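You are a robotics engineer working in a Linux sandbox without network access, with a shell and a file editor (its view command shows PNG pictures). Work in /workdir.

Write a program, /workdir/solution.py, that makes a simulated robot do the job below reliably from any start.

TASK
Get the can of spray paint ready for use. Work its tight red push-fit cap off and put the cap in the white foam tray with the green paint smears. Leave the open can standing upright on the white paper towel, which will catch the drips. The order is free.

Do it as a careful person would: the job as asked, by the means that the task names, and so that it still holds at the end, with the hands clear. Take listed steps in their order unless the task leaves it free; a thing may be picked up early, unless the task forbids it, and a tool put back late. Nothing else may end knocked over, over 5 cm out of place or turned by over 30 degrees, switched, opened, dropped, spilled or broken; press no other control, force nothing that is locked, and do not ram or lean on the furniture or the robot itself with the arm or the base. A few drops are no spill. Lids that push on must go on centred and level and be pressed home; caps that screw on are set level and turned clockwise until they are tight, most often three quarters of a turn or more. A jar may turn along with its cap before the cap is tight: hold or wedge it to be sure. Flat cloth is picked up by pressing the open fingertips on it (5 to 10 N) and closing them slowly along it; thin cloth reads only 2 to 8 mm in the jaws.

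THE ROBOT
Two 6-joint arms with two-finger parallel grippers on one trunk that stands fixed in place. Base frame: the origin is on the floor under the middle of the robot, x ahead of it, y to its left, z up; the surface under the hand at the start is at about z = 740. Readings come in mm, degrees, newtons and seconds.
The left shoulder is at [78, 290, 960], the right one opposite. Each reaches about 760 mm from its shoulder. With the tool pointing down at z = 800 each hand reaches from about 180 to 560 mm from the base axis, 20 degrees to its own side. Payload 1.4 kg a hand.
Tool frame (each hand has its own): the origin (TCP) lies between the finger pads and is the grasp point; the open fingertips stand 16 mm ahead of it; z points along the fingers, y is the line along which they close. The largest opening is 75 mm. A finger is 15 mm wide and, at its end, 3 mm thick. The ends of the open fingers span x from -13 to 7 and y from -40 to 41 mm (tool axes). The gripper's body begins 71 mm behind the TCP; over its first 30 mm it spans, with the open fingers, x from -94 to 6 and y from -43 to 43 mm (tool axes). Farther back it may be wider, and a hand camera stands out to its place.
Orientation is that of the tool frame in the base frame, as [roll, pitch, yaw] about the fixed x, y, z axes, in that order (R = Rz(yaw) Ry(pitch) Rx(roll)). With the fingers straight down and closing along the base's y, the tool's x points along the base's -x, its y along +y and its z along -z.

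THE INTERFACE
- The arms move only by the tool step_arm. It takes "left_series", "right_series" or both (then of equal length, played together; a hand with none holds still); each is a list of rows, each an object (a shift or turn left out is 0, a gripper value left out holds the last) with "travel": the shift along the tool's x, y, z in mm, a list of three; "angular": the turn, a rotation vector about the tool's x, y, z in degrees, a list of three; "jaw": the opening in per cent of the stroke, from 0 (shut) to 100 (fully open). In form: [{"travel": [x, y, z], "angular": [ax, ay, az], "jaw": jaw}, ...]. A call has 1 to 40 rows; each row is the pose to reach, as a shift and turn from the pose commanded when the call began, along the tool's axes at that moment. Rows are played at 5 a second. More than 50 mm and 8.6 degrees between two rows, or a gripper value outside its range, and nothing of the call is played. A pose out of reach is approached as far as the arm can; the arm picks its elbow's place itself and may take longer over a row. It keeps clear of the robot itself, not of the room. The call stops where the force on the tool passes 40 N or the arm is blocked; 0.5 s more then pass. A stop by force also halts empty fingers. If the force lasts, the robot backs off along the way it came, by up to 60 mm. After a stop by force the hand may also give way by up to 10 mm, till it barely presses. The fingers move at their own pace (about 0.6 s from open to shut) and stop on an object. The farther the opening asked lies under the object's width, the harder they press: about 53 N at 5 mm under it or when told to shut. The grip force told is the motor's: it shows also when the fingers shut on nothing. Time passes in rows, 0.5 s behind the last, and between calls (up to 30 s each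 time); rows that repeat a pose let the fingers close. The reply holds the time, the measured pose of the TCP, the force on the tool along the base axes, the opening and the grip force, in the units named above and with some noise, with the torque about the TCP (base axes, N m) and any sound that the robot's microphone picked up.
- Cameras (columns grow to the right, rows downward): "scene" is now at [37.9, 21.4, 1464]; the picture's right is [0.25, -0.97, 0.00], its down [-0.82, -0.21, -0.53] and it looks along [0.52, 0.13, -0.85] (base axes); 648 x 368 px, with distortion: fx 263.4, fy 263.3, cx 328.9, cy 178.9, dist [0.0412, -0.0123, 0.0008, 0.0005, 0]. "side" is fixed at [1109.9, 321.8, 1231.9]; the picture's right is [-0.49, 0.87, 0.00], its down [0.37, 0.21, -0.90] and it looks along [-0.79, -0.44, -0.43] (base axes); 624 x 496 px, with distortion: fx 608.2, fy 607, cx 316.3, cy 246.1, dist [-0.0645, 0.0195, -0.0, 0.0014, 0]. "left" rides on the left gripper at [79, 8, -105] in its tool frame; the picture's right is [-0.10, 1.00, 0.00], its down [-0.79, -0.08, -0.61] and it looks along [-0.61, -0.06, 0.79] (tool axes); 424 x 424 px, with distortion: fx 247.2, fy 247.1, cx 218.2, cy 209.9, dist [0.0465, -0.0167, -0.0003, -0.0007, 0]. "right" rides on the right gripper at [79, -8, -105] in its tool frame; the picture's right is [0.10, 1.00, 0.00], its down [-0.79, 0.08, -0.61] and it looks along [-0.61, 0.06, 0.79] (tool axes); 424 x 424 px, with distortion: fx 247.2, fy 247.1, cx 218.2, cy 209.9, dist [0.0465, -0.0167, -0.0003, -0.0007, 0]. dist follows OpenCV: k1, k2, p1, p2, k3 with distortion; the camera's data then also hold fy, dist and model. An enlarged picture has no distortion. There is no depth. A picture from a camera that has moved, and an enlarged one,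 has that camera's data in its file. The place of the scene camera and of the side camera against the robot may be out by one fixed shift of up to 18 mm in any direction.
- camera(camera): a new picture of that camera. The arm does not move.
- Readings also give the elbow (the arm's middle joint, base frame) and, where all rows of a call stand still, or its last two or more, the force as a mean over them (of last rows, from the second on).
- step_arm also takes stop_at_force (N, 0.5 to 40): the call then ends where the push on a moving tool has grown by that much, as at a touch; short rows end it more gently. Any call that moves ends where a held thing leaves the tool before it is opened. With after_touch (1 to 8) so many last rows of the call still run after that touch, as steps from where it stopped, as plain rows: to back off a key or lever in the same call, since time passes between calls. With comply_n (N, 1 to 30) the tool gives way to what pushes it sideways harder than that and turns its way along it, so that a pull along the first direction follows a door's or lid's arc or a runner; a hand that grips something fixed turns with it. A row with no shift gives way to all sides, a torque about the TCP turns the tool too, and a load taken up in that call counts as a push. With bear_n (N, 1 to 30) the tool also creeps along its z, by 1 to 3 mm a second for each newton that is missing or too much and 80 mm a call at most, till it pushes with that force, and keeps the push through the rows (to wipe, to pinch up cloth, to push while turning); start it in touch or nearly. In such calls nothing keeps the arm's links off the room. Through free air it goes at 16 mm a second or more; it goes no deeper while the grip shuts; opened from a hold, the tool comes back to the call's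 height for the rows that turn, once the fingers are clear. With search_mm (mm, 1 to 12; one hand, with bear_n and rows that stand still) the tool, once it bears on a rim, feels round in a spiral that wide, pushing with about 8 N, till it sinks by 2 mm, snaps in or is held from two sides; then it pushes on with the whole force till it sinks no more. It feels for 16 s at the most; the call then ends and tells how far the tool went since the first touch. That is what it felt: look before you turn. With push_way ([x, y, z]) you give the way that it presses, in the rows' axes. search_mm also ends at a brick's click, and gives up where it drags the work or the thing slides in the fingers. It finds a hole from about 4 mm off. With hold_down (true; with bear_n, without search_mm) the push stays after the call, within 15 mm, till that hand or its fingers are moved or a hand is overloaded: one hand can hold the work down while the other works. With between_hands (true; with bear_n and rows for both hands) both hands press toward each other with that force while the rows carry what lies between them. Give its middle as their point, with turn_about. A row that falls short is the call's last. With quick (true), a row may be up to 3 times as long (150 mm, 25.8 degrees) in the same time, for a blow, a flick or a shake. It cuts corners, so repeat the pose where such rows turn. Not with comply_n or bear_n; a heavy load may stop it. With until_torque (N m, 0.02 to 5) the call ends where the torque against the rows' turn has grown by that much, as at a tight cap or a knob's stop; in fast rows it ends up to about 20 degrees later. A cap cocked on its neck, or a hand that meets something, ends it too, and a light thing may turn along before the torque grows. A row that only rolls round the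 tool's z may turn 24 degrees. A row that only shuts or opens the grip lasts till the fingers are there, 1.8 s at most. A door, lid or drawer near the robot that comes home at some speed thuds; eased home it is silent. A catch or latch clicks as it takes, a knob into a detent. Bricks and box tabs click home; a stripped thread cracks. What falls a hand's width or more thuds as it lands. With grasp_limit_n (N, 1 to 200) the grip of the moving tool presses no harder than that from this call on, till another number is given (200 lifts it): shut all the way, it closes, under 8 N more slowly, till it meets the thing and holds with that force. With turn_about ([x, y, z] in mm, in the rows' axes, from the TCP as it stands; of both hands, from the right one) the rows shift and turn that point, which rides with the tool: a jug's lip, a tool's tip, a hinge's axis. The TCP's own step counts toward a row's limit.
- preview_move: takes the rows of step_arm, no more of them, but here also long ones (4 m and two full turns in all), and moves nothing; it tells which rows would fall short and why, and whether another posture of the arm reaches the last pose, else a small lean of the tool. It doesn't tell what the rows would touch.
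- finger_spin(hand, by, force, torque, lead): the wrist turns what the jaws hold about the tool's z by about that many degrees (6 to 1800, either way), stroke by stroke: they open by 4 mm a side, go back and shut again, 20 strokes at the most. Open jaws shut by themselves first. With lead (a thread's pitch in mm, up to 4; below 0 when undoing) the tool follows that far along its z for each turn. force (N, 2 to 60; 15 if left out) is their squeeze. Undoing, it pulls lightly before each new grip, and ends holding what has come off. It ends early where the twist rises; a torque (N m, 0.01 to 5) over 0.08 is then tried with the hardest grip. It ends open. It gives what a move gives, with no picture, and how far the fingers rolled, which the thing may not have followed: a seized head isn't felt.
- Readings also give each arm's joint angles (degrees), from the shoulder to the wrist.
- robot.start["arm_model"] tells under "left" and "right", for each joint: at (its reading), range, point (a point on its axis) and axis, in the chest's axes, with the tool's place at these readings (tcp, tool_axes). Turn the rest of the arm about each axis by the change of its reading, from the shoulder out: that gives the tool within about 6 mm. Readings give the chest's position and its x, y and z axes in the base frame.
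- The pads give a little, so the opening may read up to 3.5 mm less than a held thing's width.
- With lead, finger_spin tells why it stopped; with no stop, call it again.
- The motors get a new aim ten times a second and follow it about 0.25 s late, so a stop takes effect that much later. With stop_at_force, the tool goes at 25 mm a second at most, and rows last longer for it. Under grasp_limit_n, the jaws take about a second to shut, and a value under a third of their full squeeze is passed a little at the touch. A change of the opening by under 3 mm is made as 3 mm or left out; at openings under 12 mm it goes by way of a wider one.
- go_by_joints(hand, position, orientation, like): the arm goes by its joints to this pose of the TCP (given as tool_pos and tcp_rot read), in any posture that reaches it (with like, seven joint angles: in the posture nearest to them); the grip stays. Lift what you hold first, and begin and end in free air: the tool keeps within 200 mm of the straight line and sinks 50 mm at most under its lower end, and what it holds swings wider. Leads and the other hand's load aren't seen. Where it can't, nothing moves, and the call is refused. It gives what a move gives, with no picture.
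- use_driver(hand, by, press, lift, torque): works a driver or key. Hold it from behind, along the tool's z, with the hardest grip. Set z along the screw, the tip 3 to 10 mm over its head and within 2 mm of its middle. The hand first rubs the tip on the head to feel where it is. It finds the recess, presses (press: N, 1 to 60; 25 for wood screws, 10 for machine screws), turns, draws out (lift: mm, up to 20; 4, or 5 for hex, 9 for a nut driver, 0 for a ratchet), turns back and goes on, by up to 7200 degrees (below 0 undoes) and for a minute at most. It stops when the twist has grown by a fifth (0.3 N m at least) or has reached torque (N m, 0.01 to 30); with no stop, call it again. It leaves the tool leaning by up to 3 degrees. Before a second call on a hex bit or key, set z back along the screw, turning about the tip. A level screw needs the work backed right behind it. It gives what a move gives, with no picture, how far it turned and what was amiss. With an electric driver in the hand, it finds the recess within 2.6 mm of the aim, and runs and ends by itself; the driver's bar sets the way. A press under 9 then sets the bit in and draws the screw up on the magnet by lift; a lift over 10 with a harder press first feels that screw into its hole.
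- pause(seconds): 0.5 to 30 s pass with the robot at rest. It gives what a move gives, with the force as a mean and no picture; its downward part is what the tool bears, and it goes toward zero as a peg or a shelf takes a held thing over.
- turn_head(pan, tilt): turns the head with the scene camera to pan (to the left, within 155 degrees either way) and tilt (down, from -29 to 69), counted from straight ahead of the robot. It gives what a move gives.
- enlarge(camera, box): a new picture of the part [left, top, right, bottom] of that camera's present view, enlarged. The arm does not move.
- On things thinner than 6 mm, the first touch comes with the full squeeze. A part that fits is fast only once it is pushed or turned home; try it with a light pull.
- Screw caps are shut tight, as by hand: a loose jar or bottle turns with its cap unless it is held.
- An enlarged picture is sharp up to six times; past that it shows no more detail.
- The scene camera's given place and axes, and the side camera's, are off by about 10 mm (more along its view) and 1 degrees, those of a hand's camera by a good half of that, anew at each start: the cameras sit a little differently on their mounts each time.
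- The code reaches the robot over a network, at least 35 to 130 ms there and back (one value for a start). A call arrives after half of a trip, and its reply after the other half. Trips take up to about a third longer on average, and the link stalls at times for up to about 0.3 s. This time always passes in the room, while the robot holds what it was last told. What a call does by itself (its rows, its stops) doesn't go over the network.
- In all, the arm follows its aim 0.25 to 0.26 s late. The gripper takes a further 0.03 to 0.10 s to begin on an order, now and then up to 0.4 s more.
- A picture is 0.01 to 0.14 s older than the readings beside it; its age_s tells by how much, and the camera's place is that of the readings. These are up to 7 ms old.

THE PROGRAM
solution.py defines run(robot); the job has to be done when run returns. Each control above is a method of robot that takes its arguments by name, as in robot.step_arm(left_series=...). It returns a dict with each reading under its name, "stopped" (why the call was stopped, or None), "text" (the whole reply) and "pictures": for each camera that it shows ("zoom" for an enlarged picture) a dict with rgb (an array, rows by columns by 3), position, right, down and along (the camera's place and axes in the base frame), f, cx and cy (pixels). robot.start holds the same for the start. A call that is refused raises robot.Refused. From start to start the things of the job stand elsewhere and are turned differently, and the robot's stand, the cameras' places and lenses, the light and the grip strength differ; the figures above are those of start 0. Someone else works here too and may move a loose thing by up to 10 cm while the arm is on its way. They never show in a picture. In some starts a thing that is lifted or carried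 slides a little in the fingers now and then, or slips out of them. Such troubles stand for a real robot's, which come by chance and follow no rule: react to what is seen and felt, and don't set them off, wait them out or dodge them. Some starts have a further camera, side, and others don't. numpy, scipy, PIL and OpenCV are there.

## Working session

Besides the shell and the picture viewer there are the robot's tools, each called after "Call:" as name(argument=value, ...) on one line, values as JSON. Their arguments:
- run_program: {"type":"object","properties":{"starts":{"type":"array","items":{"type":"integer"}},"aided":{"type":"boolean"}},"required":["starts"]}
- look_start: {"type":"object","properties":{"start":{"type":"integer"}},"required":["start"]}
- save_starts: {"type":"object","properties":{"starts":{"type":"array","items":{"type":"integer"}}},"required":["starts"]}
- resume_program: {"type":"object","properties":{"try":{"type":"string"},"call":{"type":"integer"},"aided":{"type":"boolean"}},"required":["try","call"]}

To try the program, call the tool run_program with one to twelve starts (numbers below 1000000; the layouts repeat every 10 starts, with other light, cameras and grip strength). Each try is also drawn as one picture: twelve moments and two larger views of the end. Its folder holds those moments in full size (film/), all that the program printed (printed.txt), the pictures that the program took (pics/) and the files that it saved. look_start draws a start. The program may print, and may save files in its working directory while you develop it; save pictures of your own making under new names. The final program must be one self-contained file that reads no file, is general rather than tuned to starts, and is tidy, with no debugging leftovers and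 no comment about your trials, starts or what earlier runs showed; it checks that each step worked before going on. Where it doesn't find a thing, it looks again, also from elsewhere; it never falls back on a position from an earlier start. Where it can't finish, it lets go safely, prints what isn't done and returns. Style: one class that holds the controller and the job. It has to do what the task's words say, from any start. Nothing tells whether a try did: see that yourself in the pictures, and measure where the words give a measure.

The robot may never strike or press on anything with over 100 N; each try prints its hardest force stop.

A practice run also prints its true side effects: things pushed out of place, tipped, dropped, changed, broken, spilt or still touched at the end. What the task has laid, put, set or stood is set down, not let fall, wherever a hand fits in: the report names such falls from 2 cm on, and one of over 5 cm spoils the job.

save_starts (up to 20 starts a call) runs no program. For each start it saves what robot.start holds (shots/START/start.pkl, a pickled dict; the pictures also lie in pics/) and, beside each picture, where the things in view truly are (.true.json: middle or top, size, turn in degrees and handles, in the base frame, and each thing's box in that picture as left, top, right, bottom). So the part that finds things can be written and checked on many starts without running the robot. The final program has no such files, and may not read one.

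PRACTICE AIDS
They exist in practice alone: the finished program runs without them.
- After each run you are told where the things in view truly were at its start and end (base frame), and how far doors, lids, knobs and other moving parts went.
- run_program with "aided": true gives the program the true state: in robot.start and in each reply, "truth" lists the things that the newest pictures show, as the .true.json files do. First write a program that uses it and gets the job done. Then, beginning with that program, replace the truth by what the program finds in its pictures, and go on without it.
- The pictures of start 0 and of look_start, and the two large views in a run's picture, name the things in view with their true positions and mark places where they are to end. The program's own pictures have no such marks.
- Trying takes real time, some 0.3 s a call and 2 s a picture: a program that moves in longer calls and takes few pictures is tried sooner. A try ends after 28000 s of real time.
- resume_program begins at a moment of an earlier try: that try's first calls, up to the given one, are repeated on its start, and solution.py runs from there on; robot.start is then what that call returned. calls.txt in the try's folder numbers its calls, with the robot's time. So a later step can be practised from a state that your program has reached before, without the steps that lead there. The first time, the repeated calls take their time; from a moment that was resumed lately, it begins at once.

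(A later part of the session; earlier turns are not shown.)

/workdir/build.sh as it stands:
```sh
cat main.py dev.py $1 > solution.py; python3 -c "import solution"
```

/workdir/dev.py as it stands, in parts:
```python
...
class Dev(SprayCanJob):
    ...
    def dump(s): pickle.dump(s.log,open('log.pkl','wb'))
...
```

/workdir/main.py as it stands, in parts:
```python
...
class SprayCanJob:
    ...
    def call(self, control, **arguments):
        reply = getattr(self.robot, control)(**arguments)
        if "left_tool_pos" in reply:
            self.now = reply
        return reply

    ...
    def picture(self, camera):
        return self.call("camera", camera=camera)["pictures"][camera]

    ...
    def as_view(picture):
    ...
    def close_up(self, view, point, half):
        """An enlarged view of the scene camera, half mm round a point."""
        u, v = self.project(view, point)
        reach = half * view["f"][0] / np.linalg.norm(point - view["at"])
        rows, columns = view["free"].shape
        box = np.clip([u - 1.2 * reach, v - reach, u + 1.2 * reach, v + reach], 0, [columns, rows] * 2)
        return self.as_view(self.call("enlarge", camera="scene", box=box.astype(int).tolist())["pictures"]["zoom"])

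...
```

Call:
run_program(starts=[40,41,27,38], aided=true)

```text
start 40: the program ran to its end; ended at 372 s after 259 calls; force stops 0; side effects: spray can tipped; picture: runs/033_start40/film.png
truly, at the start (base frame, mm): spray can middle [713.0, 68.0, 830.0], turned 29.0 degrees; white foam tray middle [387.0, -101.0, 751.0], turned -128.0 degrees; stained paper towel middle [729.0, -88.0, 742.0], its own corners [[756.0, 14.0, 741.0], [625.0, -101.0, 741.0], [704.0, -191.0, 741.0], [835.0, -75.0, 741.0]], 100% lying open; black spare pickup middle [494.0, -330.0, 749.0], turned -159.0 degrees; mint spare pickup middle [511.0, -242.0, 749.0], turned -141.0 degrees; soldering iron lead middle [373.0, -465.0, 748.0]; cream spare pickup middle [584.0, -239.0, 749.0], turned -118.0 degrees; temperature dial middle [520.0, -492.0, 777.0], turned to 135.0 degrees (shut 0.0, open 270.0); soldering station power button middle [487.0, -534.0, 804.0], slid to -0.0 (shut 0.0, open 2.0); coil tester middle [631.0, -376.0, 758.0], turned -135.0 degrees; tester power button middle [623.0, -421.0, 776.0], slid to -0.0 (shut 0.0, open 2.0); soldering station middle [554.0, -554.0, 789.0], turned -135.0 degrees; 9 V cell middle [679.0, -424.0, 773.0], turned -135.0 degrees; potentiometer in its wooden jig middle [269.0, -651.0, 755.0], turned -149.0 degrees; rinsing glass middle [764.0, -438.0, 786.0], turned -135.0 degrees
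truly, at the end (base frame, mm): spray can middle [751.0, -77.0, 773.0], turned -74.0 degrees; white foam tray middle [385.0, -100.0, 751.0], turned -129.0 degrees; stained paper towel middle [721.0, -85.0, 744.0], its own corners [[745.0, 15.0, 748.0], [621.0, -100.0, 746.0], [692.0, -183.0, 743.0], [825.0, -75.0, 742.0]], 95% lying open; soldering iron lead middle [373.0, -465.0, 748.0]; soldering station power button middle [487.0, -534.0, 804.0], slid to -0.0 (shut 0.0, open 2.0); soldering iron middle [425.0, -651.0, 778.0], turned -135.0 degrees; temperature dial middle [520.0, -492.0, 777.0], turned to 135.0 degrees (shut 0.0, open 270.0); potentiometer in its wooden jig middle [269.0, -651.0, 755.0], turned -149.0 degrees; black spare pickup middle [494.0, -330.0, 749.0], turned -159.0 degrees; soldering station middle [554.0, -554.0, 789.0], turned -135.0 degrees; soldering iron stand middle [430.0, -656.0, 768.0], turned -135.0 degrees; mint spare pickup middle [511.0, -242.0, 749.0], turned -141.0 degrees; tester power button middle [623.0, -421.0, 776.0], slid to -0.0 (shut 0.0, open 2.0); green paint dropper bottle middle [251.0, -767.0, 774.0], turned -110.0 degrees; coil tester middle [631.0, -376.0, 758.0], turned -135.0 degrees; paint sample board middle [106.0, -721.0, 746.0], turned -126.0 degrees
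truly, parts that move: temperature dial turns from 0 (shut) to 270 (open) degrees: 135 at the start, 135 to 135 on the way, 135 at the end; soldering station power button slides from 0 (shut) to 2 (open) mm: -0 at the start, -0 to -0 on the way, -0 at the end; tester power button slides from 0 (shut) to 2 (open) mm: -0 at the start, -0 to -0 on the way, -0 at the end
Setback: can't find the can
Setback: can't find the can
Setback: can't find the can
Setback: can't find the can
Setback: can't find the can
Setback: can't find the can
Setback: can't find the can
Not done: the cap is not seen to be off; the can is not seen upright on the towel; the cap is not seen in the tray

start 41: the program ran to its end; ended at 218 s after 138 calls; force stops 0; side effects: none; picture: runs/033_start41/film.png
truly, at the start (base frame, mm): spray can middle [553.0, 120.0, 830.0], turned 101.0 degrees; white foam tray middle [305.0, -135.0, 751.0], turned 135.0 degrees; stained paper towel middle [659.0, -88.0, 742.0], its own corners [[685.0, 14.0, 741.0], [554.0, -101.0, 741.0], [633.0, -191.0, 741.0], [764.0, -75.0, 741.0]], 100% lying open; black spare pickup middle [423.0, -330.0, 749.0], turned -159.0 degrees; mint spare pickup middle [440.0, -242.0, 749.0], turned -141.0 degrees; cream spare pickup middle [514.0, -239.0, 749.0], turned -118.0 degrees; coil tester middle [560.0, -376.0, 758.0], turned -135.0 degrees; tester power button middle [552.0, -421.0, 776.0], slid to -0.0 (shut 0.0, open 2.0); temperature dial middle [450.0, -492.0, 777.0], turned to 135.0 degrees (shut 0.0, open 270.0); soldering iron lead middle [302.0, -465.0, 748.0]; soldering station power button middle [417.0, -534.0, 804.0], slid to -0.0 (shut 0.0, open 2.0); 9 V cell middle [608.0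, -424.0, 773.0], turned -135.0 degrees; soldering station middle [484.0, -554.0, 789.0], turned -135.0 degrees; lid middle [553.0, 120.0, 913.0], turned 101.0 degrees; rinsing glass middle [693.0, -438.0, 786.0], turned -135.0 degrees; tablet middle [798.0, -220.0, 780.0], turned -154.0 degrees
truly, at the end (base frame, mm): spray can middle [657.0, -81.0, 830.0], turned 30.0 degrees; white foam tray middle [308.0, -140.0, 751.0], turned 135.0 degrees; stained paper towel middle [659.0, -88.0, 741.0], its own corners [[684.0, 15.0, 741.0], [554.0, -101.0, 746.0], [634.0, -191.0, 741.0], [764.0, -75.0, 741.0]], 100% lying open; soldering station power button middle [417.0, -534.0, 804.0], slid to -0.0 (shut 0.0, open 2.0); soldering iron lead middle [302.0, -465.0, 748.0]; temperature dial middle [450.0, -492.0, 777.0], turned to 135.0 degrees (shut 0.0, open 270.0); soldering iron middle [354.0, -651.0, 778.0], turned -135.0 degrees; black spare pickup middle [423.0, -330.0, 749.0], turned -159.0 degrees; soldering station middle [484.0, -554.0, 789.0], turned -135.0 degrees; potentiometer in its wooden jig middle [198.0, -651.0, 755.0], turned -149.0 degrees; soldering iron stand middle [359.0, -656.0, 768.0], turned -135.0 degrees; mint spare pickup middle [440.0, -242.0, 749.0], turned -141.0 degrees; tester power button middle [552.0, -421.0, 776.0], slid to -0.0 (shut 0.0, open 2.0); lid middle [309.0, -141.0, 770.0], turned 128.0 degrees; coil tester middle [560.0, -376.0, 758.0], turned -135.0 degrees; cream spare pickup middle [514.0, -239.0, 749.0], turned -118.0 degrees
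truly, parts that move: tester power button slides from 0 (shut) to 2 (open) mm: -0 at the start, -0 to -0 on the way, -0 at the end; temperature dial turns from 0 (shut) to 270 (open) degrees: 135 at the start, 135 to 135 on the way, 135 at the end; soldering station power button slides from 0 (shut) to 2 (open) mm: -0 at the start, -0 to -0 on the way, -0 at the end
Done.

start 27: the program ran to its end; ended at 212 s after 136 calls; force stops 0; side effects: none; picture: runs/033_start27/film.png
truly, at the start (base frame, mm): spray can middle [564.0, 149.0, 830.0], turned -93.0 degrees; white foam tray middle [387.0, -60.0, 751.0], turned 52.0 degrees; stained paper towel middle [765.0, -52.0, 742.0], its own corners [[791.0, 50.0, 741.0], [660.0, -66.0, 741.0], [740.0, -156.0, 741.0], [870.0, -40.0, 741.0]], 100% lying open; soldering iron lead middle [408.0, -430.0, 748.0]; black spare pickup middle [529.0, -294.0, 749.0], turned -159.0 degrees; mint spare pickup middle [546.0, -206.0, 749.0], turned -141.0 degrees; temperature dial middle [556.0, -457.0, 777.0], turned to 135.0 degrees (shut 0.0, open 270.0); soldering station power button middle [523.0, -499.0, 804.0], slid to -0.0 (shut 0.0, open 2.0); cream spare pickup middle [620.0, -204.0, 749.0], turned -118.0 degrees; coil tester middle [666.0, -341.0, 758.0], turned -135.0 degrees; tester power button middle [658.0, -385.0, 776.0], slid to -0.0 (shut 0.0, open 2.0); lid middle [564.0, 149.0, 913.0], turned -93.0 degrees; soldering station middle [590.0, -519.0, 789.0], turned -135.0 degrees; soldering iron middle [460.0, -616.0, 778.0], turned -135.0 degrees; 9 V cell middle [714.0, -389.0, 773.0], turned -135.0 degrees; soldering iron stand middle [465.0, -620.0, 768.0], turned -135.0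 degrees
truly, at the end (base frame, mm): spray can middle [745.0, -65.0, 830.0], turned -166.0 degrees; white foam tray middle [391.0, -57.0, 751.0], turned 52.0 degrees; stained paper towel middle [765.0, -52.0, 741.0], its own corners [[791.0, 50.0, 741.0], [659.0, -65.0, 747.0], [740.0, -156.0, 741.0], [870.0, -40.0, 741.0]], 100% lying open; soldering iron lead middle [408.0, -430.0, 748.0]; potentiometer in its wooden jig middle [304.0, -615.0, 755.0], turned -149.0 degrees; soldering station power button middle [523.0, -499.0, 804.0], slid to -0.0 (shut 0.0, open 2.0); soldering iron middle [460.0, -616.0, 778.0], turned -135.0 degrees; bottle cap middle [286.0, -732.0, 803.0], turned -110.0 degrees; temperature dial middle [556.0, -457.0, 777.0], turned to 135.0 degrees (shut 0.0, open 270.0); soldering iron stand middle [465.0, -620.0, 768.0], turned -135.0 degrees; black spare pickup middle [529.0, -294.0, 749.0], turned -159.0 degrees; green paint dropper bottle middle [286.0, -732.0, 774.0], turned -110.0 degrees; paint sample board middle [141.0, -686.0, 746.0], turned -126.0 degrees; soldering station middle [590.0, -519.0, 789.0], turned -135.0 degrees; red paint dropper bottle middle [223.0, -760.0, 774.0], turned -175.0 degrees; reel of solder middle [420.0, -722.0, 760.0], turned -124.0 degrees
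truly, parts that move: temperature dial turns from 0 (shut) to 270 (open) degrees: 135 at the start, 135 to 135 on the way, 135 at the end; soldering station power button slides from 0 (shut) to 2 (open) mm: -0 at the start, -0 to -0 on the way, -0 at the end; tester power button slides from 0 (shut) to 2 (open) mm: -0 at the start, -0 to -0 on the way, -0 at the end
Done.

start 38: the program ran to its end; ended at 209 s after 137 calls; force stops 0; side effects: none; picture: runs/033_start38/film.png
truly, at the start (base frame, mm): spray can middle [607.0, 23.0, 830.0], turned -113.0 degrees; white foam tray middle [344.0, -102.0, 751.0], turned 55.0 degrees; stained paper towel middle [694.0, -123.0, 742.0], its own corners [[721.0, -21.0, 741.0], [589.0, -137.0, 741.0], [669.0, -226.0, 741.0], [800.0, -110.0, 741.0]], 100% lying open; lid middle [607.0, 23.0, 913.0], turned -113.0 degrees; mint spare pickup middle [476.0, -277.0, 749.0], turned -141.0 degrees; black spare pickup middle [459.0, -365.0, 749.0], turned -159.0 degrees; cream spare pickup middle [549.0, -274.0, 749.0], turned -118.0 degrees
truly, at the end (base frame, mm): spray can middle [686.0, -118.0, 830.0], turned -179.0 degrees; white foam tray middle [345.0, -101.0, 751.0], turned 55.0 degrees; stained paper towel middle [693.0, -123.0, 741.0], its own corners [[718.0, -20.0, 741.0], [588.0, -137.0, 744.0], [668.0, -227.0, 741.0], [798.0, -111.0, 741.0]], 100% lying open; soldering iron lead middle [338.0, -501.0, 748.0]; soldering station power button middle [452.0, -569.0, 804.0], slid to -0.0 (shut 0.0, open 2.0); black spare pickup middle [459.0, -365.0, 749.0], turned -159.0 degrees; temperature dial middle [485.0, -527.0, 777.0], turned to 135.0 degrees (shut 0.0, open 270.0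); soldering iron middle [390.0, -687.0, 778.0], turned -135.0 degrees; mint spare pickup middle [476.0, -277.0, 749.0], turned -141.0 degrees; soldering station middle [519.0, -590.0, 789.0], turned -135.0 degrees; potentiometer in its wooden jig middle [233.0, -686.0, 755.0], turned -149.0 degrees; tester power button middle [588.0, -456.0, 776.0], slid to -0.0 (shut 0.0, open 2.0); soldering iron stand middle [394.0, -691.0, 768.0], turned -135.0 degrees; coil tester middle [595.0, -411.0, 758.0], turned -135.0 degrees; cream spare pickup middle [549.0, -274.0, 749.0], turned -118.0 degrees; lid middle [346.0, -97.0, 770.0], turned -60.0 degrees
truly, parts that move: tester power button slides from 0 (shut) to 2 (open) mm: -0 at the start, -0 to -0 on the way, -0 at the end; soldering station power button slides from 0 (shut) to 2 (open) mm: -0 at the start, -0 to -0 on the way, -0 at the end; temperature dial turns from 0 (shut) to 270 (open) degrees: 135 at the start, 135 to 135 on the way, 135 at the end
Done.
```

```bash
cd /workdir; python3 summ.py runs/033_start41 runs/033_start27 runs/033_start38; grep -n "uncap" runs/033_start40/dev.txt | tail -50 | cut -c1-260; 
```

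```text
== runs/033_start41
   end 138 can-towel [-2  7 89] 0 cap-tray [ 1 -1 19] 0 slid 70:-2/0.97 80:-2/0.97 white Done.
== runs/033_start27
   low 115 move_cap/take camera right 85 0.75
   low 117 move_cap/take camera right 50 0.74
   end 136 can-towel [-20 -13  89] 0 cap-tray [ 69 144  15] 0 slid white Done.
== runs/033_start38
   low 118 move_cap/take camera right 50 0.73
   end 137 can-towel [-7  5 89] 0 cap-tray [ 1  4 19] 0 slid white Done.
75:50 uncap/take t 77.0 | R [476.2 -22.  887.1] [-139.   84.  -49.] F[ 1. -1.  1.] g75.0/0 
76:51 uncap/take camera right [('y can', [487, 50, 830], 0), (' tray', [387, -101, 751], 0), ('towel', [729, -88, 742], None), ('lid', [487, 50, 913], 0)]
78:52 uncap/take t 79.4 | R [471.8   6.  861.5] [-162.   82.  -72.] F[-4. -2.  2.] g75.0/0 
79:53 uncap/take camera right [('y can', [487, 50, 830], 0), (' tray', [387, -101, 751], 0), ('towel', [729, -88, 742], None), ('lid', [487, 50, 913], 0)]
81:54 uncap/take t 81.7 | R [477.7  21.9 861. ] [-166.   80.  -76.] F[-4. -2.  2.] g75.0/0 
82:55 uncap/take t 83.3 | R [475.8  50.1 851.6] [-170.   80.  -80.] F[-4. -2.  2.] g75.0/0 
84:56 uncap/take/set_jaw/set_jaw t 84.6 | R [476.9  50.2 852.4] [-170.   80.  -80.] F[-4. -2.  2.] g64.8/53 
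86:57 uncap/take t 90.0 | L [512.7 210.8 985.6] [179.  47.  90.] F[-7. -0. -4.] g74.5/0 
87:58 uncap/take camera left [('y can', [485, 50, 830], 0), (' tray', [387, -101, 751], 0), ('towel', [729, -88, 742], None), ('lid', [485, 50, 913], 0)]
89:59 uncap/take t 92.4 | L [482.8 175.9 965. ] [-180.   43.   90.] F[5. 2. 2.] g74.5/0 
90:60 uncap/take camera left [('y can', [485, 50, 830], 0), (' tray', [387, -101, 751], 0), ('towel', [729, -88, 742], None), ('lid', [485, 50, 913], 0)]
92:61 uncap/take t 94.8 | L [485.9 130.4 943. ] [177.  42.  88.] F[5. 1. 2.] g74.5/0 
93:62 uncap/take camera left [('y can', [485, 50, 830], 0), (' tray', [387, -101, 751], 0), ('towel', [729, -88, 742], None), ('lid', [485, 50, 913], 0)]
95:63 uncap/take t 97.1 | L [485.7  95.6 938.5] [176.  42.  87.] F[0. 1. 1.] g74.5/0 
96:64 uncap/take camera left [('y can', [485, 50, 830], 0), (' tray', [387, -101, 751], 0), ('towel', [729, -88, 742], None), ('lid', [485, 50, 913], 0)]
98:65 uncap/take t 99.5 | L [483.7  73.7 923.8] [178.  42.  88.] F[-4.  2. -0.] g74.5/0 
99:66 uncap/take t 101.1 | L [487.2  44.5 919.7] [177.  42.  88.] F[-8.  4. -2.] g74.5/0 
101:67 uncap/take/set_jaw/set_jaw t 102.5 | L [486.5  44.3 919.2] [178.  42.  89.] F[-5.  2.  0.] g64.8/53  heard:pop
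103:68 uncap/note_label/label camera right [('y can', [486, 50, 830], 0), (' tray', [387, -101, 751], 0), ('towel', [729, -88, 742], None), ('lid', [486, 50, 913], 0)]
104:69 uncap t 105.2 | L [486.4  45.6 920.4] [178.  41.  89.] F[-8.  2. -4.] g64.8/53 | R [478.1  51.9 852.6] [-170.   80.  -80.] F[-4. -2.  2.] g64.8/53  heard:snap
105:70 uncap t 108.0 | L [486.6  48.6 921.3] [179.  40.  90.] F[-12.   3.  -5.] g64.8/53 | R [477.6  54.3 853.2] [-173.   80.  -83.] F[-2. -1.  3.] g64.5/53 
106:71 uncap t 110.8 | L [487.   49.8 923.4] [179.  39.  90.] F[-13.   3. -10.] g64.8/53 | R [478.2  55.1 854.2] [-171.   81.  -81.] F[-2.  0.  5.] g64.5/52 
107:72 uncap t 113.5 | L [487.7  52.1 926.7] [178.  37.  90.] F[ -9.   3. -10.] g64.8/53 | R [479.   56.8 856.4] [-168.   81.  -78.] F[-1.  0.  6.] g64.5/53 
108:73 uncap t 116.3 | L [489.3  53.2 931.6] [179.  37.  89.] F[-10.   2. -12.] g64.8/53 | R [481.2  57.9 859.5] [-161.   82.  -71.] F[-1. -0.  6.] g64.5/53 
109:74 uncap t 119.7 | L [487.8  42.8 977.8] [176.  42.  88.] F[-8.  2. -2.] g65.0/53 | R [480.1  56.6 850. ] [-163.   82.  -72.] F[0. 0. 5.] g64.5/53  heard:pop
110:75 uncap t 120.7 | L [488.5  42.6 977.3] [176.  42.  88.] F[ 2. -0.  3.] g65.0/53 
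111:76 uncap/carry_cap/carry_cap t 126.9 | L [547.5 152.8 828. ] [-180.   45.  164.] F[-0. -0.  4.] g64.8/54 
112:77 uncap/carry_can/note_label/label camera right [('y can', [488, 58, 830], 0), (' tray', [388, -101, 751], 0), ('towel', [729, -88, 742], None), ('lid', [547, 155, 819], 5)]
113:78 uncap/carry_can/hop t 133.5 | R [477.3  47.9 869.3] [-169.   80. -133.] F[-2. -3.  0.] g64.5/53 
114:79 uncap/carry_can/hop/check_slide/label camera right [('y can', [478, 42, 847], 4), (' tray', [385, -100, 751], 0), ('towel', [729, -88, 742], None), ('lid', [546, 155, 818], 5)]
116:80 uncap/carry_can/hop t 136.6 | R [511.9  28.6 882.1] [-170.   80. -136.] F[-3.  0. -1.] g64.5/53 
117:81 uncap/carry_can/hop/check_slide/label camera right [('y can', [510, 26, 859], 3), (' tray', [385, -100, 751], 0), ('towel', [729, -88, 742], None), ('lid', [546, 156, 818], 5)]
119:82 uncap/carry_can/hop t 139.5 | R [553.5   3.4 883.3] [-168.   80. -139.] F[-2. -1. -0.] g64.5/53 
120:83 uncap/carry_can/hop/check_slide/label camera right [('y can', [551, 2, 861], 3), (' tray', [385, -100, 751], 0), ('towel', [729, -88, 742], None), ('lid', [546, 156, 818], 5)]
122:84 uncap/carry_can/hop t 142.3 | R [592.9 -21.7 882.1] [-169.   80. -144.] F[-3. -1. -0.] g64.5/52 
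123:85 uncap/carry_can/hop/check_slide/label camera right [('y can', [590, -22, 859], 3), (' tray', [385, -100, 751], 0), ('towel', [729, -88, 742], None), ('lid', [546, 156, 817], 5)]
125:86 uncap/carry_can/hop t 145.2 | R [631.4 -44.2 882.3] [-168.   80. -146.] F[-5. -2. -1.] g64.5/53 
126:87 uncap/carry_can/hop/check_slide/label camera right [('y can', [628, -43, 859], 3), (' tray', [385, -100, 751], 0), ('towel', [729, -88, 742], None), ('lid', [546, 156, 817], 5)]
128:88 uncap/carry_can/hop t 148.1 | R [670.8 -69.1 885.7] [-168.   80. -149.] F[ 2.  1. -2.] g64.5/52 
129:89 uncap/carry_can/hop/check_slide/label camera right [('y can', [667, -67, 862], 3), (' tray', [385, -100, 751], 0), ('towel', [729, -88, 742], None), ('lid', [546, 156, 817], 4)]
131:90 uncap/carry_can/hop t 150.9 | R [709.9 -93.4 883.3] [-168.   80. -152.] F[-2.  1. -1.] g64.5/52 
132:91 uncap/carry_can/hop/check_slide/label camera right [('y can', [706, -90, 860], 3), (' tray', [385, -100, 751], 0), ('towel', [729, -88, 742], None), ('lid', [546, 156, 817], 4)]
134:92 uncap/carry_can/set_down t 152.2 | R [709.7 -93.3 873.8] [-168.   80. -152.] F[-2. -0. -1.] g64.5/53 
135:93 uncap/carry_can/set_down t 153.4 | R [710.1 -93.6 866.8] [-167.   80. -151.] F[-0.  0. -1.] g64.5/53 
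136:94 uncap/carry_can/set_down t 154.5 | R [709.2 -93.4 857.4] [-168.   80. -152.] F[-0.  1. -2.] g64.5/53 
137:95 uncap/carry_can/set_down t 155.7 | R [710.5 -93.6 854.7] [-167.   81. -151.] F[-4. -1.  0.] g64.5/53 
138:96 uncap/carry_can/set_down t 156.9 | R [711.  -93.4 854.3] [-166.   82. -150.] F[-6. -2.  1.] g64.5/52 
139:97 uncap/carry_can/set_down t 158.1 | R [713.3 -89.9 852.5] [-162.   82. -145.] F[-1.  0. -2.] g65.0/53 
140:98 uncap/carry_can/set_down t 159.3 | R [713.2 -92.  851.5] [-169.   82. -152.] F[ 3.  1. -3.] g64.8/53 
142:99 uncap/carry_can/set_down/set_jaw/set_jaw t 160.7 | R [712.8 -92.8 849.6] [-169.   81. -153.] F[ 2.  2. -3.] g74.8/0 
```

View /workdir/runs/033_start40/film.png

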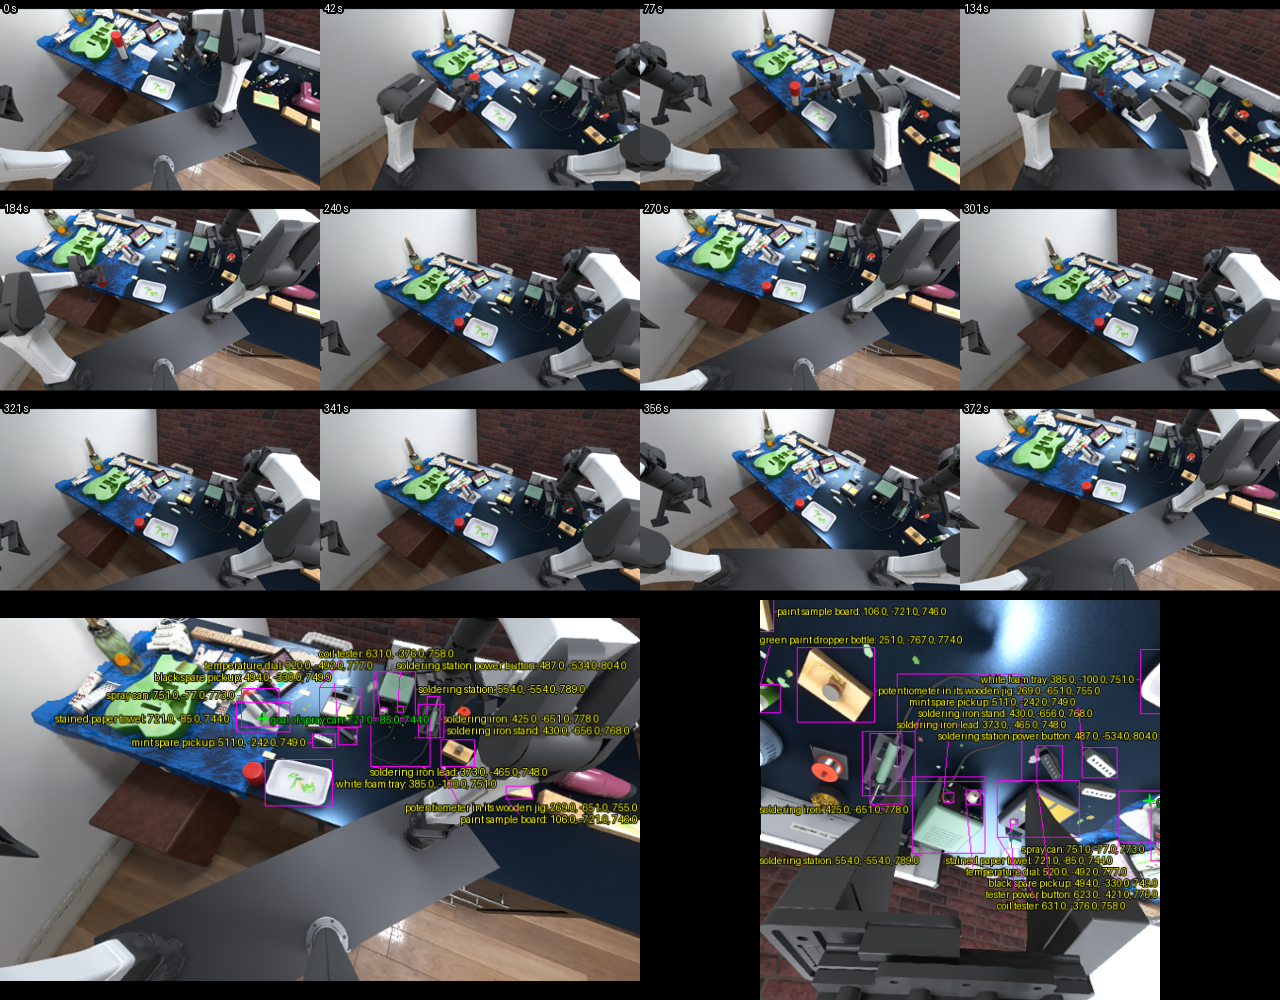

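```bash
cd /workdir; sed -n 130,165p runs/033_start40/dev.txt | cut -c1-230; echo; tail -12 runs/033_start27/dev.txt | cut -c1-200; cat kick.py | head -40
```

```text
   # slid 0 0.93
90 uncap/carry_can/hop t 150.9 | R [709.9 -93.4 883.3] [-168.   80. -152.] F[-2.  1. -1.] g64.5/52 
91 uncap/carry_can/hop/check_slide/label camera right [('y can', [706, -90, 860], 3), (' tray', [385, -100, 751], 0), ('towel', [729, -88, 742], None), ('lid', [546, 156, 817], 4)]
   # slid 0 0.93
92 uncap/carry_can/set_down t 152.2 | R [709.7 -93.3 873.8] [-168.   80. -152.] F[-2. -0. -1.] g64.5/53 
93 uncap/carry_can/set_down t 153.4 | R [710.1 -93.6 866.8] [-167.   80. -151.] F[-0.  0. -1.] g64.5/53 
94 uncap/carry_can/set_down t 154.5 | R [709.2 -93.4 857.4] [-168.   80. -152.] F[-0.  1. -2.] g64.5/53 
95 uncap/carry_can/set_down t 155.7 | R [710.5 -93.6 854.7] [-167.   81. -151.] F[-4. -1.  0.] g64.5/53 
96 uncap/carry_can/set_down t 156.9 | R [711.  -93.4 854.3] [-166.   82. -150.] F[-6. -2.  1.] g64.5/52 
97 uncap/carry_can/set_down t 158.1 | R [713.3 -89.9 852.5] [-162.   82. -145.] F[-1.  0. -2.] g65.0/53 
98 uncap/carry_can/set_down t 159.3 | R [713.2 -92.  851.5] [-169.   82. -152.] F[ 3.  1. -3.] g64.8/53 
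   # down 34.1 True
99 uncap/carry_can/set_down/set_jaw/set_jaw t 160.7 | R [712.8 -92.8 849.6] [-169.   81. -153.] F[ 2.  2. -3.] g74.8/0 
100 park t 163.1 | R [ 630.3 -119.1  896.1] [-169.   80. -153.] F[ 7.  2. -3.] g74.8/0 
101 park t 164.6 | R [ 627.3 -121.8  996.2] [-168.   81. -153.] F[-2.  0. -3.] g74.8/0 
102 park t 168.6 | R [ 280.1 -425.9 1032.8] [179.  11. 160.] F[-3.  3. -2.] g74.8/0 
103 survey turn_head None [('y can', [751, -77, 773], 90), (' tray', [385, -100, 751], 0), ('towel', [721, -85, 744], None), ('lid', [545, 157, 816], 4)]
104 survey/scene_view camera scene [('y can', [751, -77, 773], 90), (' tray', [385, -100, 751], 0), ('towel', [721, -85, 744], None), ('lid', [545, 157, 816], 4)]
105 survey/find_red enlarge scene [('y can', [751, -77, 773], 90), (' tray', [385, -100, 751], 0), ('towel', [721, -85, 744], None), ('lid', [545, 157, 816], 4)]
   # red 250.9 ('open', [520.0, 135.0], 0.34)
106 survey/find_red enlarge scene [('y can', [751, -77, 773], 90), (' tray', [385, -100, 751], 0), ('towel', [721, -85, 744], None), ('lid', [545, 157, 816], 4)]
   # red 229.31 ('open', [750.0, -77.0], 0.4)
   # tray 1.21 [397.0, -107.5, 740.0]
   # towel 0.84 [744.2, -98.3, 740.0]
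107 survey turn_head None [('y can', [751, -77, 773], 90), (' tray', [385, -100, 751], 0), ('towel', [721, -85, 744], None), ('lid', [545, 157, 816], 4)]
108 survey/scene_view camera scene [('y can', [751, -77, 773], 90), (' tray', [385, -100, 751], 0), ('towel', [721, -85, 744], None), ('lid', [545, 157, 816], 4)]
109 survey/find_red enlarge scene [('y can', [751, -77, 773], 90), (' tray', [385, -100, 751], 0), ('towel', [721, -85, 744], None), ('lid', [545, 157, 816], 4)]
   # red 230.51 ('open', [754.0, -76.0], 0.43)
110 survey/find_red enlarge scene [('y can', [751, -77, 773], 90), (' tray', [385, -100, 751], 0), ('towel', [721, -85, 744], None), ('lid', [545, 157, 815], 4)]
   # red 159.26 ('open', [523.0, 136.0], 0.33)
   # tray 1.17 [397.2, -106.6, 740.0]
   # towel 0.93 [745.3, -96.9, 740.0]
111 survey turn_head None [('y can', [751, -77, 773], 90), (' tray', [385, -100, 751], 0), ('towel', [721, -85, 744], None), ('lid', [545, 157, 815], 4)]
112 survey/scene_view camera scene [('y can', [751, -77, 773], 90), (' tray', [385, -100, 751], 0), ('towel', [721, -85, 744], None), ('lid', [545, 157, 815], 4)]
113 survey/find_red enlarge scene [('y can', [751, -77, 773], 90), (' tray', [385, -100, 751], 0), ('towel', [721, -85, 744], None), ('lid', [545, 157, 815], 4)]
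   # red 212.85 ('open', [519.0, 136.0], 0.37)

131 park t 206.1 | R [ 339.1 -104.8  995.4] [ 179.   39. -144.] F[-2. -1. -5.] g75.0/0 
132 park t 209.4 | R [ 278.6 -427.3 1032.1] [179.  11. 160.] F[-4.  1. -2.] g75.0/0 
133 survey turn_head None [('y can', [745, -65, 830], 0), (' tray', [391, -57, 751], 0), ('towel', [765, -52, 741], None)]
134 survey/scene_view camera scene [('y can', [745, -65, 830], 0), (' tray', [391, -57, 751], 0), ('towel', [765, -52, 741], None)]
135 survey/find_red enlarge scene [('y can', [745, -65, 830], 0), (' tray', [391, -57, 751], 0), ('towel', [765, -52, 741], None)]
   # red 2777.94 ('open', [352.0, -49.0], 0.52) ('cap', [392.0, -59.0], 0.96)
136 survey/find_red enlarge scene [('y can', [745, -65, 830], 0), (' tray', [391, -57, 751], 0), ('towel', [765, -52, 741], None)]
   # red 979.46 ('open', [747.0, -64.0], 0.98) ('cap', [869.0, -70.0], 0.38)
   # tray 1.17 [389.2, -56.2, 740.0]
   # towel 1.0 [762.7, -51.5, 740.0]
   # on can [-19.6, 0.2]
   # on cap [-1.3, -3.9]
import pickle,glob,sys,numpy as np
np.set_printoptions(precision=1,suppress=True)
n=0
for run in sorted(sum((glob.glob('runs/'+p) for p in sys.argv[1:]),[])):
    try: L=pickle.load(open(run+'/log.pkl','rb'))
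    except Exception: continue
    T={}; prev=None; seq=[]; tw=None
    for i,(tag,r) in enumerate(L):
        for t in r.get('truth') or []: T[t['name']]=t
        if 'right_tool_pos' not in r: continue
        p=np.array(r['right_tool_pos'])
        if 'set_down' in tag and 'put_cap' not in tag and 'stained paper towel' in T and np.linalg.norm(p[:2]-T['stained paper towel']['centre'][:2])<90:
            seq.append(p-prev); tw=T['stained paper towel']['centre']; at=i
        elif seq and 'survey' in tag and r.get('truth'):
            n+=1; s=np.array(seq); d=np.array(T['stained paper towel']['centre'])-tw
            if s[:-1,2].max()>1 or np.abs(s[:-1,:2]).max()>4.5 or np.abs(d).max()>2.5: print(run[5:],at,'towel',d,'can-towel',np.array(T['spray can']['centre'])-tw,'dz',s[:,2],'dxy',np.hypot(*s[:,:2].T))
            seq=[]
        prev=p
print(n,'set-downs')
```

```bash
cd /workdir; for r in runs/031_start49 runs/032_start49 runs/030_start49; do echo == $r; grep -n "set_down" $r/dev.txt | cut -c1-230 | head -24; done; cat e14.py
```

```text
== runs/031_start49
== runs/032_start49
== runs/030_start49
36:22 park/set_down t 33.9 | R [680.   84.3 887.8] [-172.   79. -140.] F[10.  5. -0.] g63.1/57 
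37:23 park/set_down t 35.1 | R [678.1  82.1 886.2] [-173.   77. -142.] F[2. 1. 0.] g63.1/57 
38:24 park/set_down t 36.4 | R [677.7  81.8 885.8] [-173.   76. -142.] F[-3. -2. -0.] g63.1/57 
40:25 park/set_down/set_jaw/set_jaw t 37.8 | R [672.8  79.  873.7] [-174.   73. -143.] F[3. 3. 0.] g75.0/0 
81:52 move_can/carry_can/set_down t 81.7 | R [526.9  51.  858.1] [-173.   75. -136.] F[ 1.  0. -1.] g65.0/58 
82:53 move_can/carry_can/set_down t 82.8 | R [526.1  50.6 845. ] [-172.   75. -135.] F[ 0. -1. -2.] g65.0/57 
83:54 move_can/carry_can/set_down t 84.0 | R [527.7  51.1 838.6] [-172.   76. -135.] F[-3. -2. -1.] g65.0/57 
84:55 move_can/carry_can/set_down t 85.2 | R [530.   53.7 839.1] [-171.   78. -134.] F[-3. -4.  1.] g65.0/58 
85:56 move_can/carry_can/set_down t 86.5 | R [531.6  53.  838.9] [-171.   77. -134.] F[-4. -2.  1.] g65.0/58 
86:57 move_can/carry_can/set_down t 87.6 | R [531.1  53.6 838.4] [-171.   77. -134.] F[-3. -2.  0.] g65.0/57 
88:58 move_can/carry_can/set_down/set_jaw/set_jaw t 89.9 | R [531.4  53.  838.5] [-171.   77. -134.] F[-0.  0.  1.] g74.9/0 
123:81 move_can/carry_can/set_down t 127.4 | R [517.7  49.9 855.9] [-173.   76. -136.] F[ 0.  0. -1.] g64.8/57 
124:82 move_can/carry_can/set_down t 128.6 | R [517.   50.  844.8] [-173.   75. -136.] F[-0. -0. -1.] g64.8/57 
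125:83 move_can/carry_can/set_down t 129.8 | R [517.7  50.4 838.6] [-173.   76. -136.] F[-2. -2. -0.] g64.8/57 
126:84 move_can/carry_can/set_down t 131.0 | R [520.1  52.5 838.9] [-172.   78. -135.] F[ 1. -0.  0.] g64.8/56 
127:85 move_can/carry_can/set_down t 132.2 | R [520.6  52.3 838.5] [-172.   78. -135.] F[-1. -2.  1.] g64.8/56 
128:86 move_can/carry_can/set_down t 133.4 | R [520.6  52.  837.9] [-172.   78. -135.] F[-4. -4.  4.] g64.8/57 
130:87 move_can/carry_can/set_down/set_jaw/set_jaw t 135.5 | R [520.8  51.5 838.1] [-172.   78. -135.] F[ 0.  1. -0.] g74.8/0 
202:136 uncap/carry_can/set_down t 222.1 | R [727.  -90.  847.9] [-173.   75. -156.] F[-12.  -3.  -0.] g64.8/57 
203:137 uncap/carry_can/set_down t 223.3 | R [728.3 -89.4 839.4] [-173.   76. -156.] F[-3. -1. -2.] g64.8/57 
204:138 uncap/carry_can/set_down t 224.2 | R [722.  -67.  845.4] [ 160.   77. -176.] F[-6. -4.  0.] g2.9/0 stopped in row 2 (right hand): the force on the tool passed its limit at 40 N (the readings are from after the stop); the c
206:139 uncap/carry_can/set_down/set_jaw/set_jaw t 225.8 | R [720.  -61.1 844.9] [ 160.   77. -175.] F[-2. -1.  0.] g74.8/0 
580:324 give_up/put_cap/set_down t 569.4 | L [ 401.9 -206.1  823.4] [176.  46. 120.] F[-0. -0.  3.] g63.8/56 
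581:325 give_up/put_cap/set_down t 570.6 | L [ 403.2 -208.7  817.2] [176.  46. 120.] F[-6.  9.  2.] g63.8/55 

def run(robot):
    J=Dev(robot); h='right'; rng=np.random.default_rng(1)
    def t():
        J.call('camera',camera='right')
        return np.array(J.truth['spray can']['centre']),J.truth['spray can']['tilt'],np.array(J.truth['stained paper towel']['centre'])
    p0,A=J.pose(h); c0,_,w0=t(); off=p0-c0; kicks=0
    for k in range(36):
        c,tilt,w=t(); off=J.pose(h)[0]-c
        goal=np.r_[w[:2]+rng.uniform(-22,22,2),856]+off
        J.move({h:[(goal+25*UP,A),(goal,A)]},70); c,tilt0,w=t()
        z=J.pose(h)[0][2]; lag=0; S=[]
        for _ in range(12):
            p=J.pose(h)[0]; st=J.move({h:[(np.r_[goal[:2],z-10],A)]},50); q=J.pose(h)[0]; S.append(q-p)
            sunk,z=z-q[2],q[2]; lag=0 if sunk>5 else lag+10-sunk
            if st or lag>26: break
        c2,tilt,w2=t(); S=np.array(S)
        bad=S[:,2].max()>1.5 or np.abs(w2-w).max()>2 or st or tilt>4
        kicks+=bool(bad)
        print(k,'KICK' if bad else '',(c2-w)[:2],c2[2],tilt0,tilt,*((w2-w,S[:,2],st) if bad else ()),end=' | ')
        if J.gap(h)<55: break
        p=J.pose(h)[0]; J.move({h:[(p+85*UP,A),(p+58*UP,A)]},70)
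        if J.gap(h)<55: break
    print('kicks',kicks)
    J.dump()
```

```bash
cd /workdir; sed -n 90,102p runs/033_start40/calls.txt | cut -c1-200; cat > e16.py <<'EOF'

def run(robot):
    J=Dev(robot)
    def t(cam):
        r=J.call('camera',camera=cam)
        for x in r['truth']:
            if x['name'] in('spray can','stained paper towel'): print({k:v for k,v in x.items() if k!='box'})
    t('right'); t('scene')
    v=J.as_view(J.picture('scene')); J.close_up(v,np.array([710,-90,790.]),130)
    try: J.picture('side')
    except Exception as e: print(e)
    J.dump()
EOF
sh build.sh e16.py
```

```text
90 150.9 s step_arm
91 151.0 s camera
92 152.2 s step_arm
93 153.4 s step_arm
94 154.5 s step_arm
95 155.7 s step_arm
96 156.9 s step_arm
97 158.1 s step_arm
98 159.3 s step_arm
99 160.7 s step_arm
100 163.1 s step_arm
101 164.6 s step_arm
102 168.6 s step_arm
```

Call:
resume_program(try="033_start40", call=98, aided=true)

```text
start 40: the program ran to its end; ended at 160 s after 5 calls; force stops 0; side effects: spray can is still touched; spray can/cap is still touched; picture: runs/034_start40/film.png
truly, at the start (base frame, mm): spray can middle [713.0, 68.0, 830.0], turned 29.0 degrees; white foam tray middle [387.0, -101.0, 751.0], turned -128.0 degrees; stained paper towel middle [729.0, -88.0, 742.0], its own corners [[756.0, 14.0, 741.0], [625.0, -101.0, 741.0], [704.0, -191.0, 741.0], [835.0, -75.0, 741.0]], 100% lying open; black spare pickup middle [494.0, -330.0, 749.0], turned -159.0 degrees; mint spare pickup middle [511.0, -242.0, 749.0], turned -141.0 degrees; soldering iron lead middle [373.0, -465.0, 748.0]; cream spare pickup middle [584.0, -239.0, 749.0], turned -118.0 degrees; temperature dial middle [520.0, -492.0,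 777.0], turned to 135.0 degrees (shut 0.0, open 270.0); soldering station power button middle [487.0, -534.0, 804.0], slid to -0.0 (shut 0.0, open 2.0); coil tester middle [631.0, -376.0, 758.0], turned -135.0 degrees; tester power button middle [623.0, -421.0, 776.0], slid to -0.0 (shut 0.0, open 2.0); soldering station middle [554.0, -554.0, 789.0], turned -135.0 degrees; 9 V cell middle [679.0, -424.0, 773.0], turned -135.0 degrees; potentiometer in its wooden jig middle [269.0, -651.0, 755.0], turned -149.0 degrees; rinsing glass middle [764.0, -438.0, 786.0], turned -135.0 degrees
truly, at the end (base frame, mm): spray can middle [701.0, -90.0, 832.0], turned -37.0 degrees; white foam tray middle [385.0, -100.0, 751.0], turned -129.0 degrees; stained paper towel middle [733.0, -83.0, 744.0], its own corners [[757.0, 16.0, 748.0], [633.0, -95.0, 744.0], [700.0, -180.0, 741.0], [836.0, -73.0, 742.0]], 95% lying open; lid middle [546.0, 157.0, 816.0], turned 91.0 degrees; large ribbed tube cap middle [824.0, 0.0, 759.0], turned 35.0 degrees; leaf green paint tube middle [878.0, -77.0, 751.0], turned 35.0 degrees; light copper paint tube middle [867.0, -3.0, 771.0], turned 35.0 degrees; small fluted tube cap middle [830.0, 48.0, 763.0], turned 35.0 degrees; turquoise paint tube middle [842.0, 28.0, 747.0], turned -131.0 degrees; tablet middle [869.0, -220.0, 780.0], turned -154.0 degrees; cream spare pickup middle [584.0, -239.0, 749.0], turned -118.0 degrees; mars black paint tube middle [867.0, 54.0, 757.0], turned -140.0 degrees; folded tablet cover middle [867.0, -221.0, 764.0], turned -154.0 degrees; pine green paint tube middle [937.0, -78.0, 748.0], turned 36.0 degrees; big black-capped titanium white paint tube middle [936.0, -18.0, 765.0], turned -141.0 degrees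; small smooth tube cap middle [875.0, 89.0, 755.0], turned 44.0 degrees
truly, parts that move: temperature dial turns from 0 (shut) to 270 (open) degrees: 135 at the start, 135 to 135 on the way, 135 at the end; soldering station power button slides from 0 (shut) to 2 (open) mm: -0 at the start, -0 to -0 on the way, -0 at the end; tester power button slides from 0 (shut) to 2 (open) mm: -0 at the start, -0 to -0 on the way, -0 at the end
{'name': 'spray can', 'centre': [701.0, -90.0, 832.0], 'size': [66.0, 66.0, 179.0], 'yaw': -37.0, 'tilt': 35, 'foot_top_z': [732.0, 932.0]}
{'name': 'stained paper towel', 'centre': [733.0, -83.0, 744.0], 'corners': [[836.0, -73.0, 742.0], [757.0, 17.0, 747.0], [633.0, -95.0, 744.0], [700.0, -180.0, 741.0]], 'top_z': 752.0, 'own_corners': [[757.0, 17.0, 747.0], [633.0, -95.0, 744.0], [700.0, -180.0, 741.0], [836.0, -73.0, 742.0]], 'lies_open': 0.95}
{'name': 'spray can', 'centre': [701.0, -90.0, 832.0], 'size': [66.0, 66.0, 179.0], 'yaw': -37.0, 'tilt': 35, 'foot_top_z': [732.0, 932.0]}
{'name': 'stained paper towel', 'centre': [733.0, -83.0, 744.0], 'corners': [[836.0, -73.0, 742.0], [757.0, 16.0, 748.0], [633.0, -95.0, 744.0], [700.0, -180.0, 741.0]], 'top_z': 752.0, 'own_corners': [[757.0, 16.0, 748.0], [633.0, -95.0, 744.0], [700.0, -180.0, 741.0], [836.0, -73.0, 742.0]], 'lies_open': 0.95}
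```

```bash
cd /workdir; ls runs/034_start40/pics; python3 - <<'EOF'
from PIL import Image
import glob
fs=sorted(glob.glob('runs/034_start40/pics/*.png'))
ims=[Image.open(f).convert('RGB') for f in fs if 'scene' not in f]
ims=[i.resize((int(i.width*480/i.height),480)) for i in ims]
W=sum(i.width for i in ims); o=Image.new('RGB',(W,480)); x=0
for i in ims: o.paste(i,(x,0)); x+=i.width
o.save('v/a.png'); print([f for f in fs], o.size)
EOF
```

```text
123_right.json
123_right.png
124_scene.json
124_scene.png
125_scene.json
125_scene.png
126_zoom.json
126_zoom.png
127_side.json
127_side.png
['runs/034_start40/pics/123_right.png', 'runs/034_start40/pics/124_scene.png', 'runs/034_start40/pics/125_scene.png', 'runs/034_start40/pics/126_zoom.png', 'runs/034_start40/pics/127_side.png'] (1919, 480)
```

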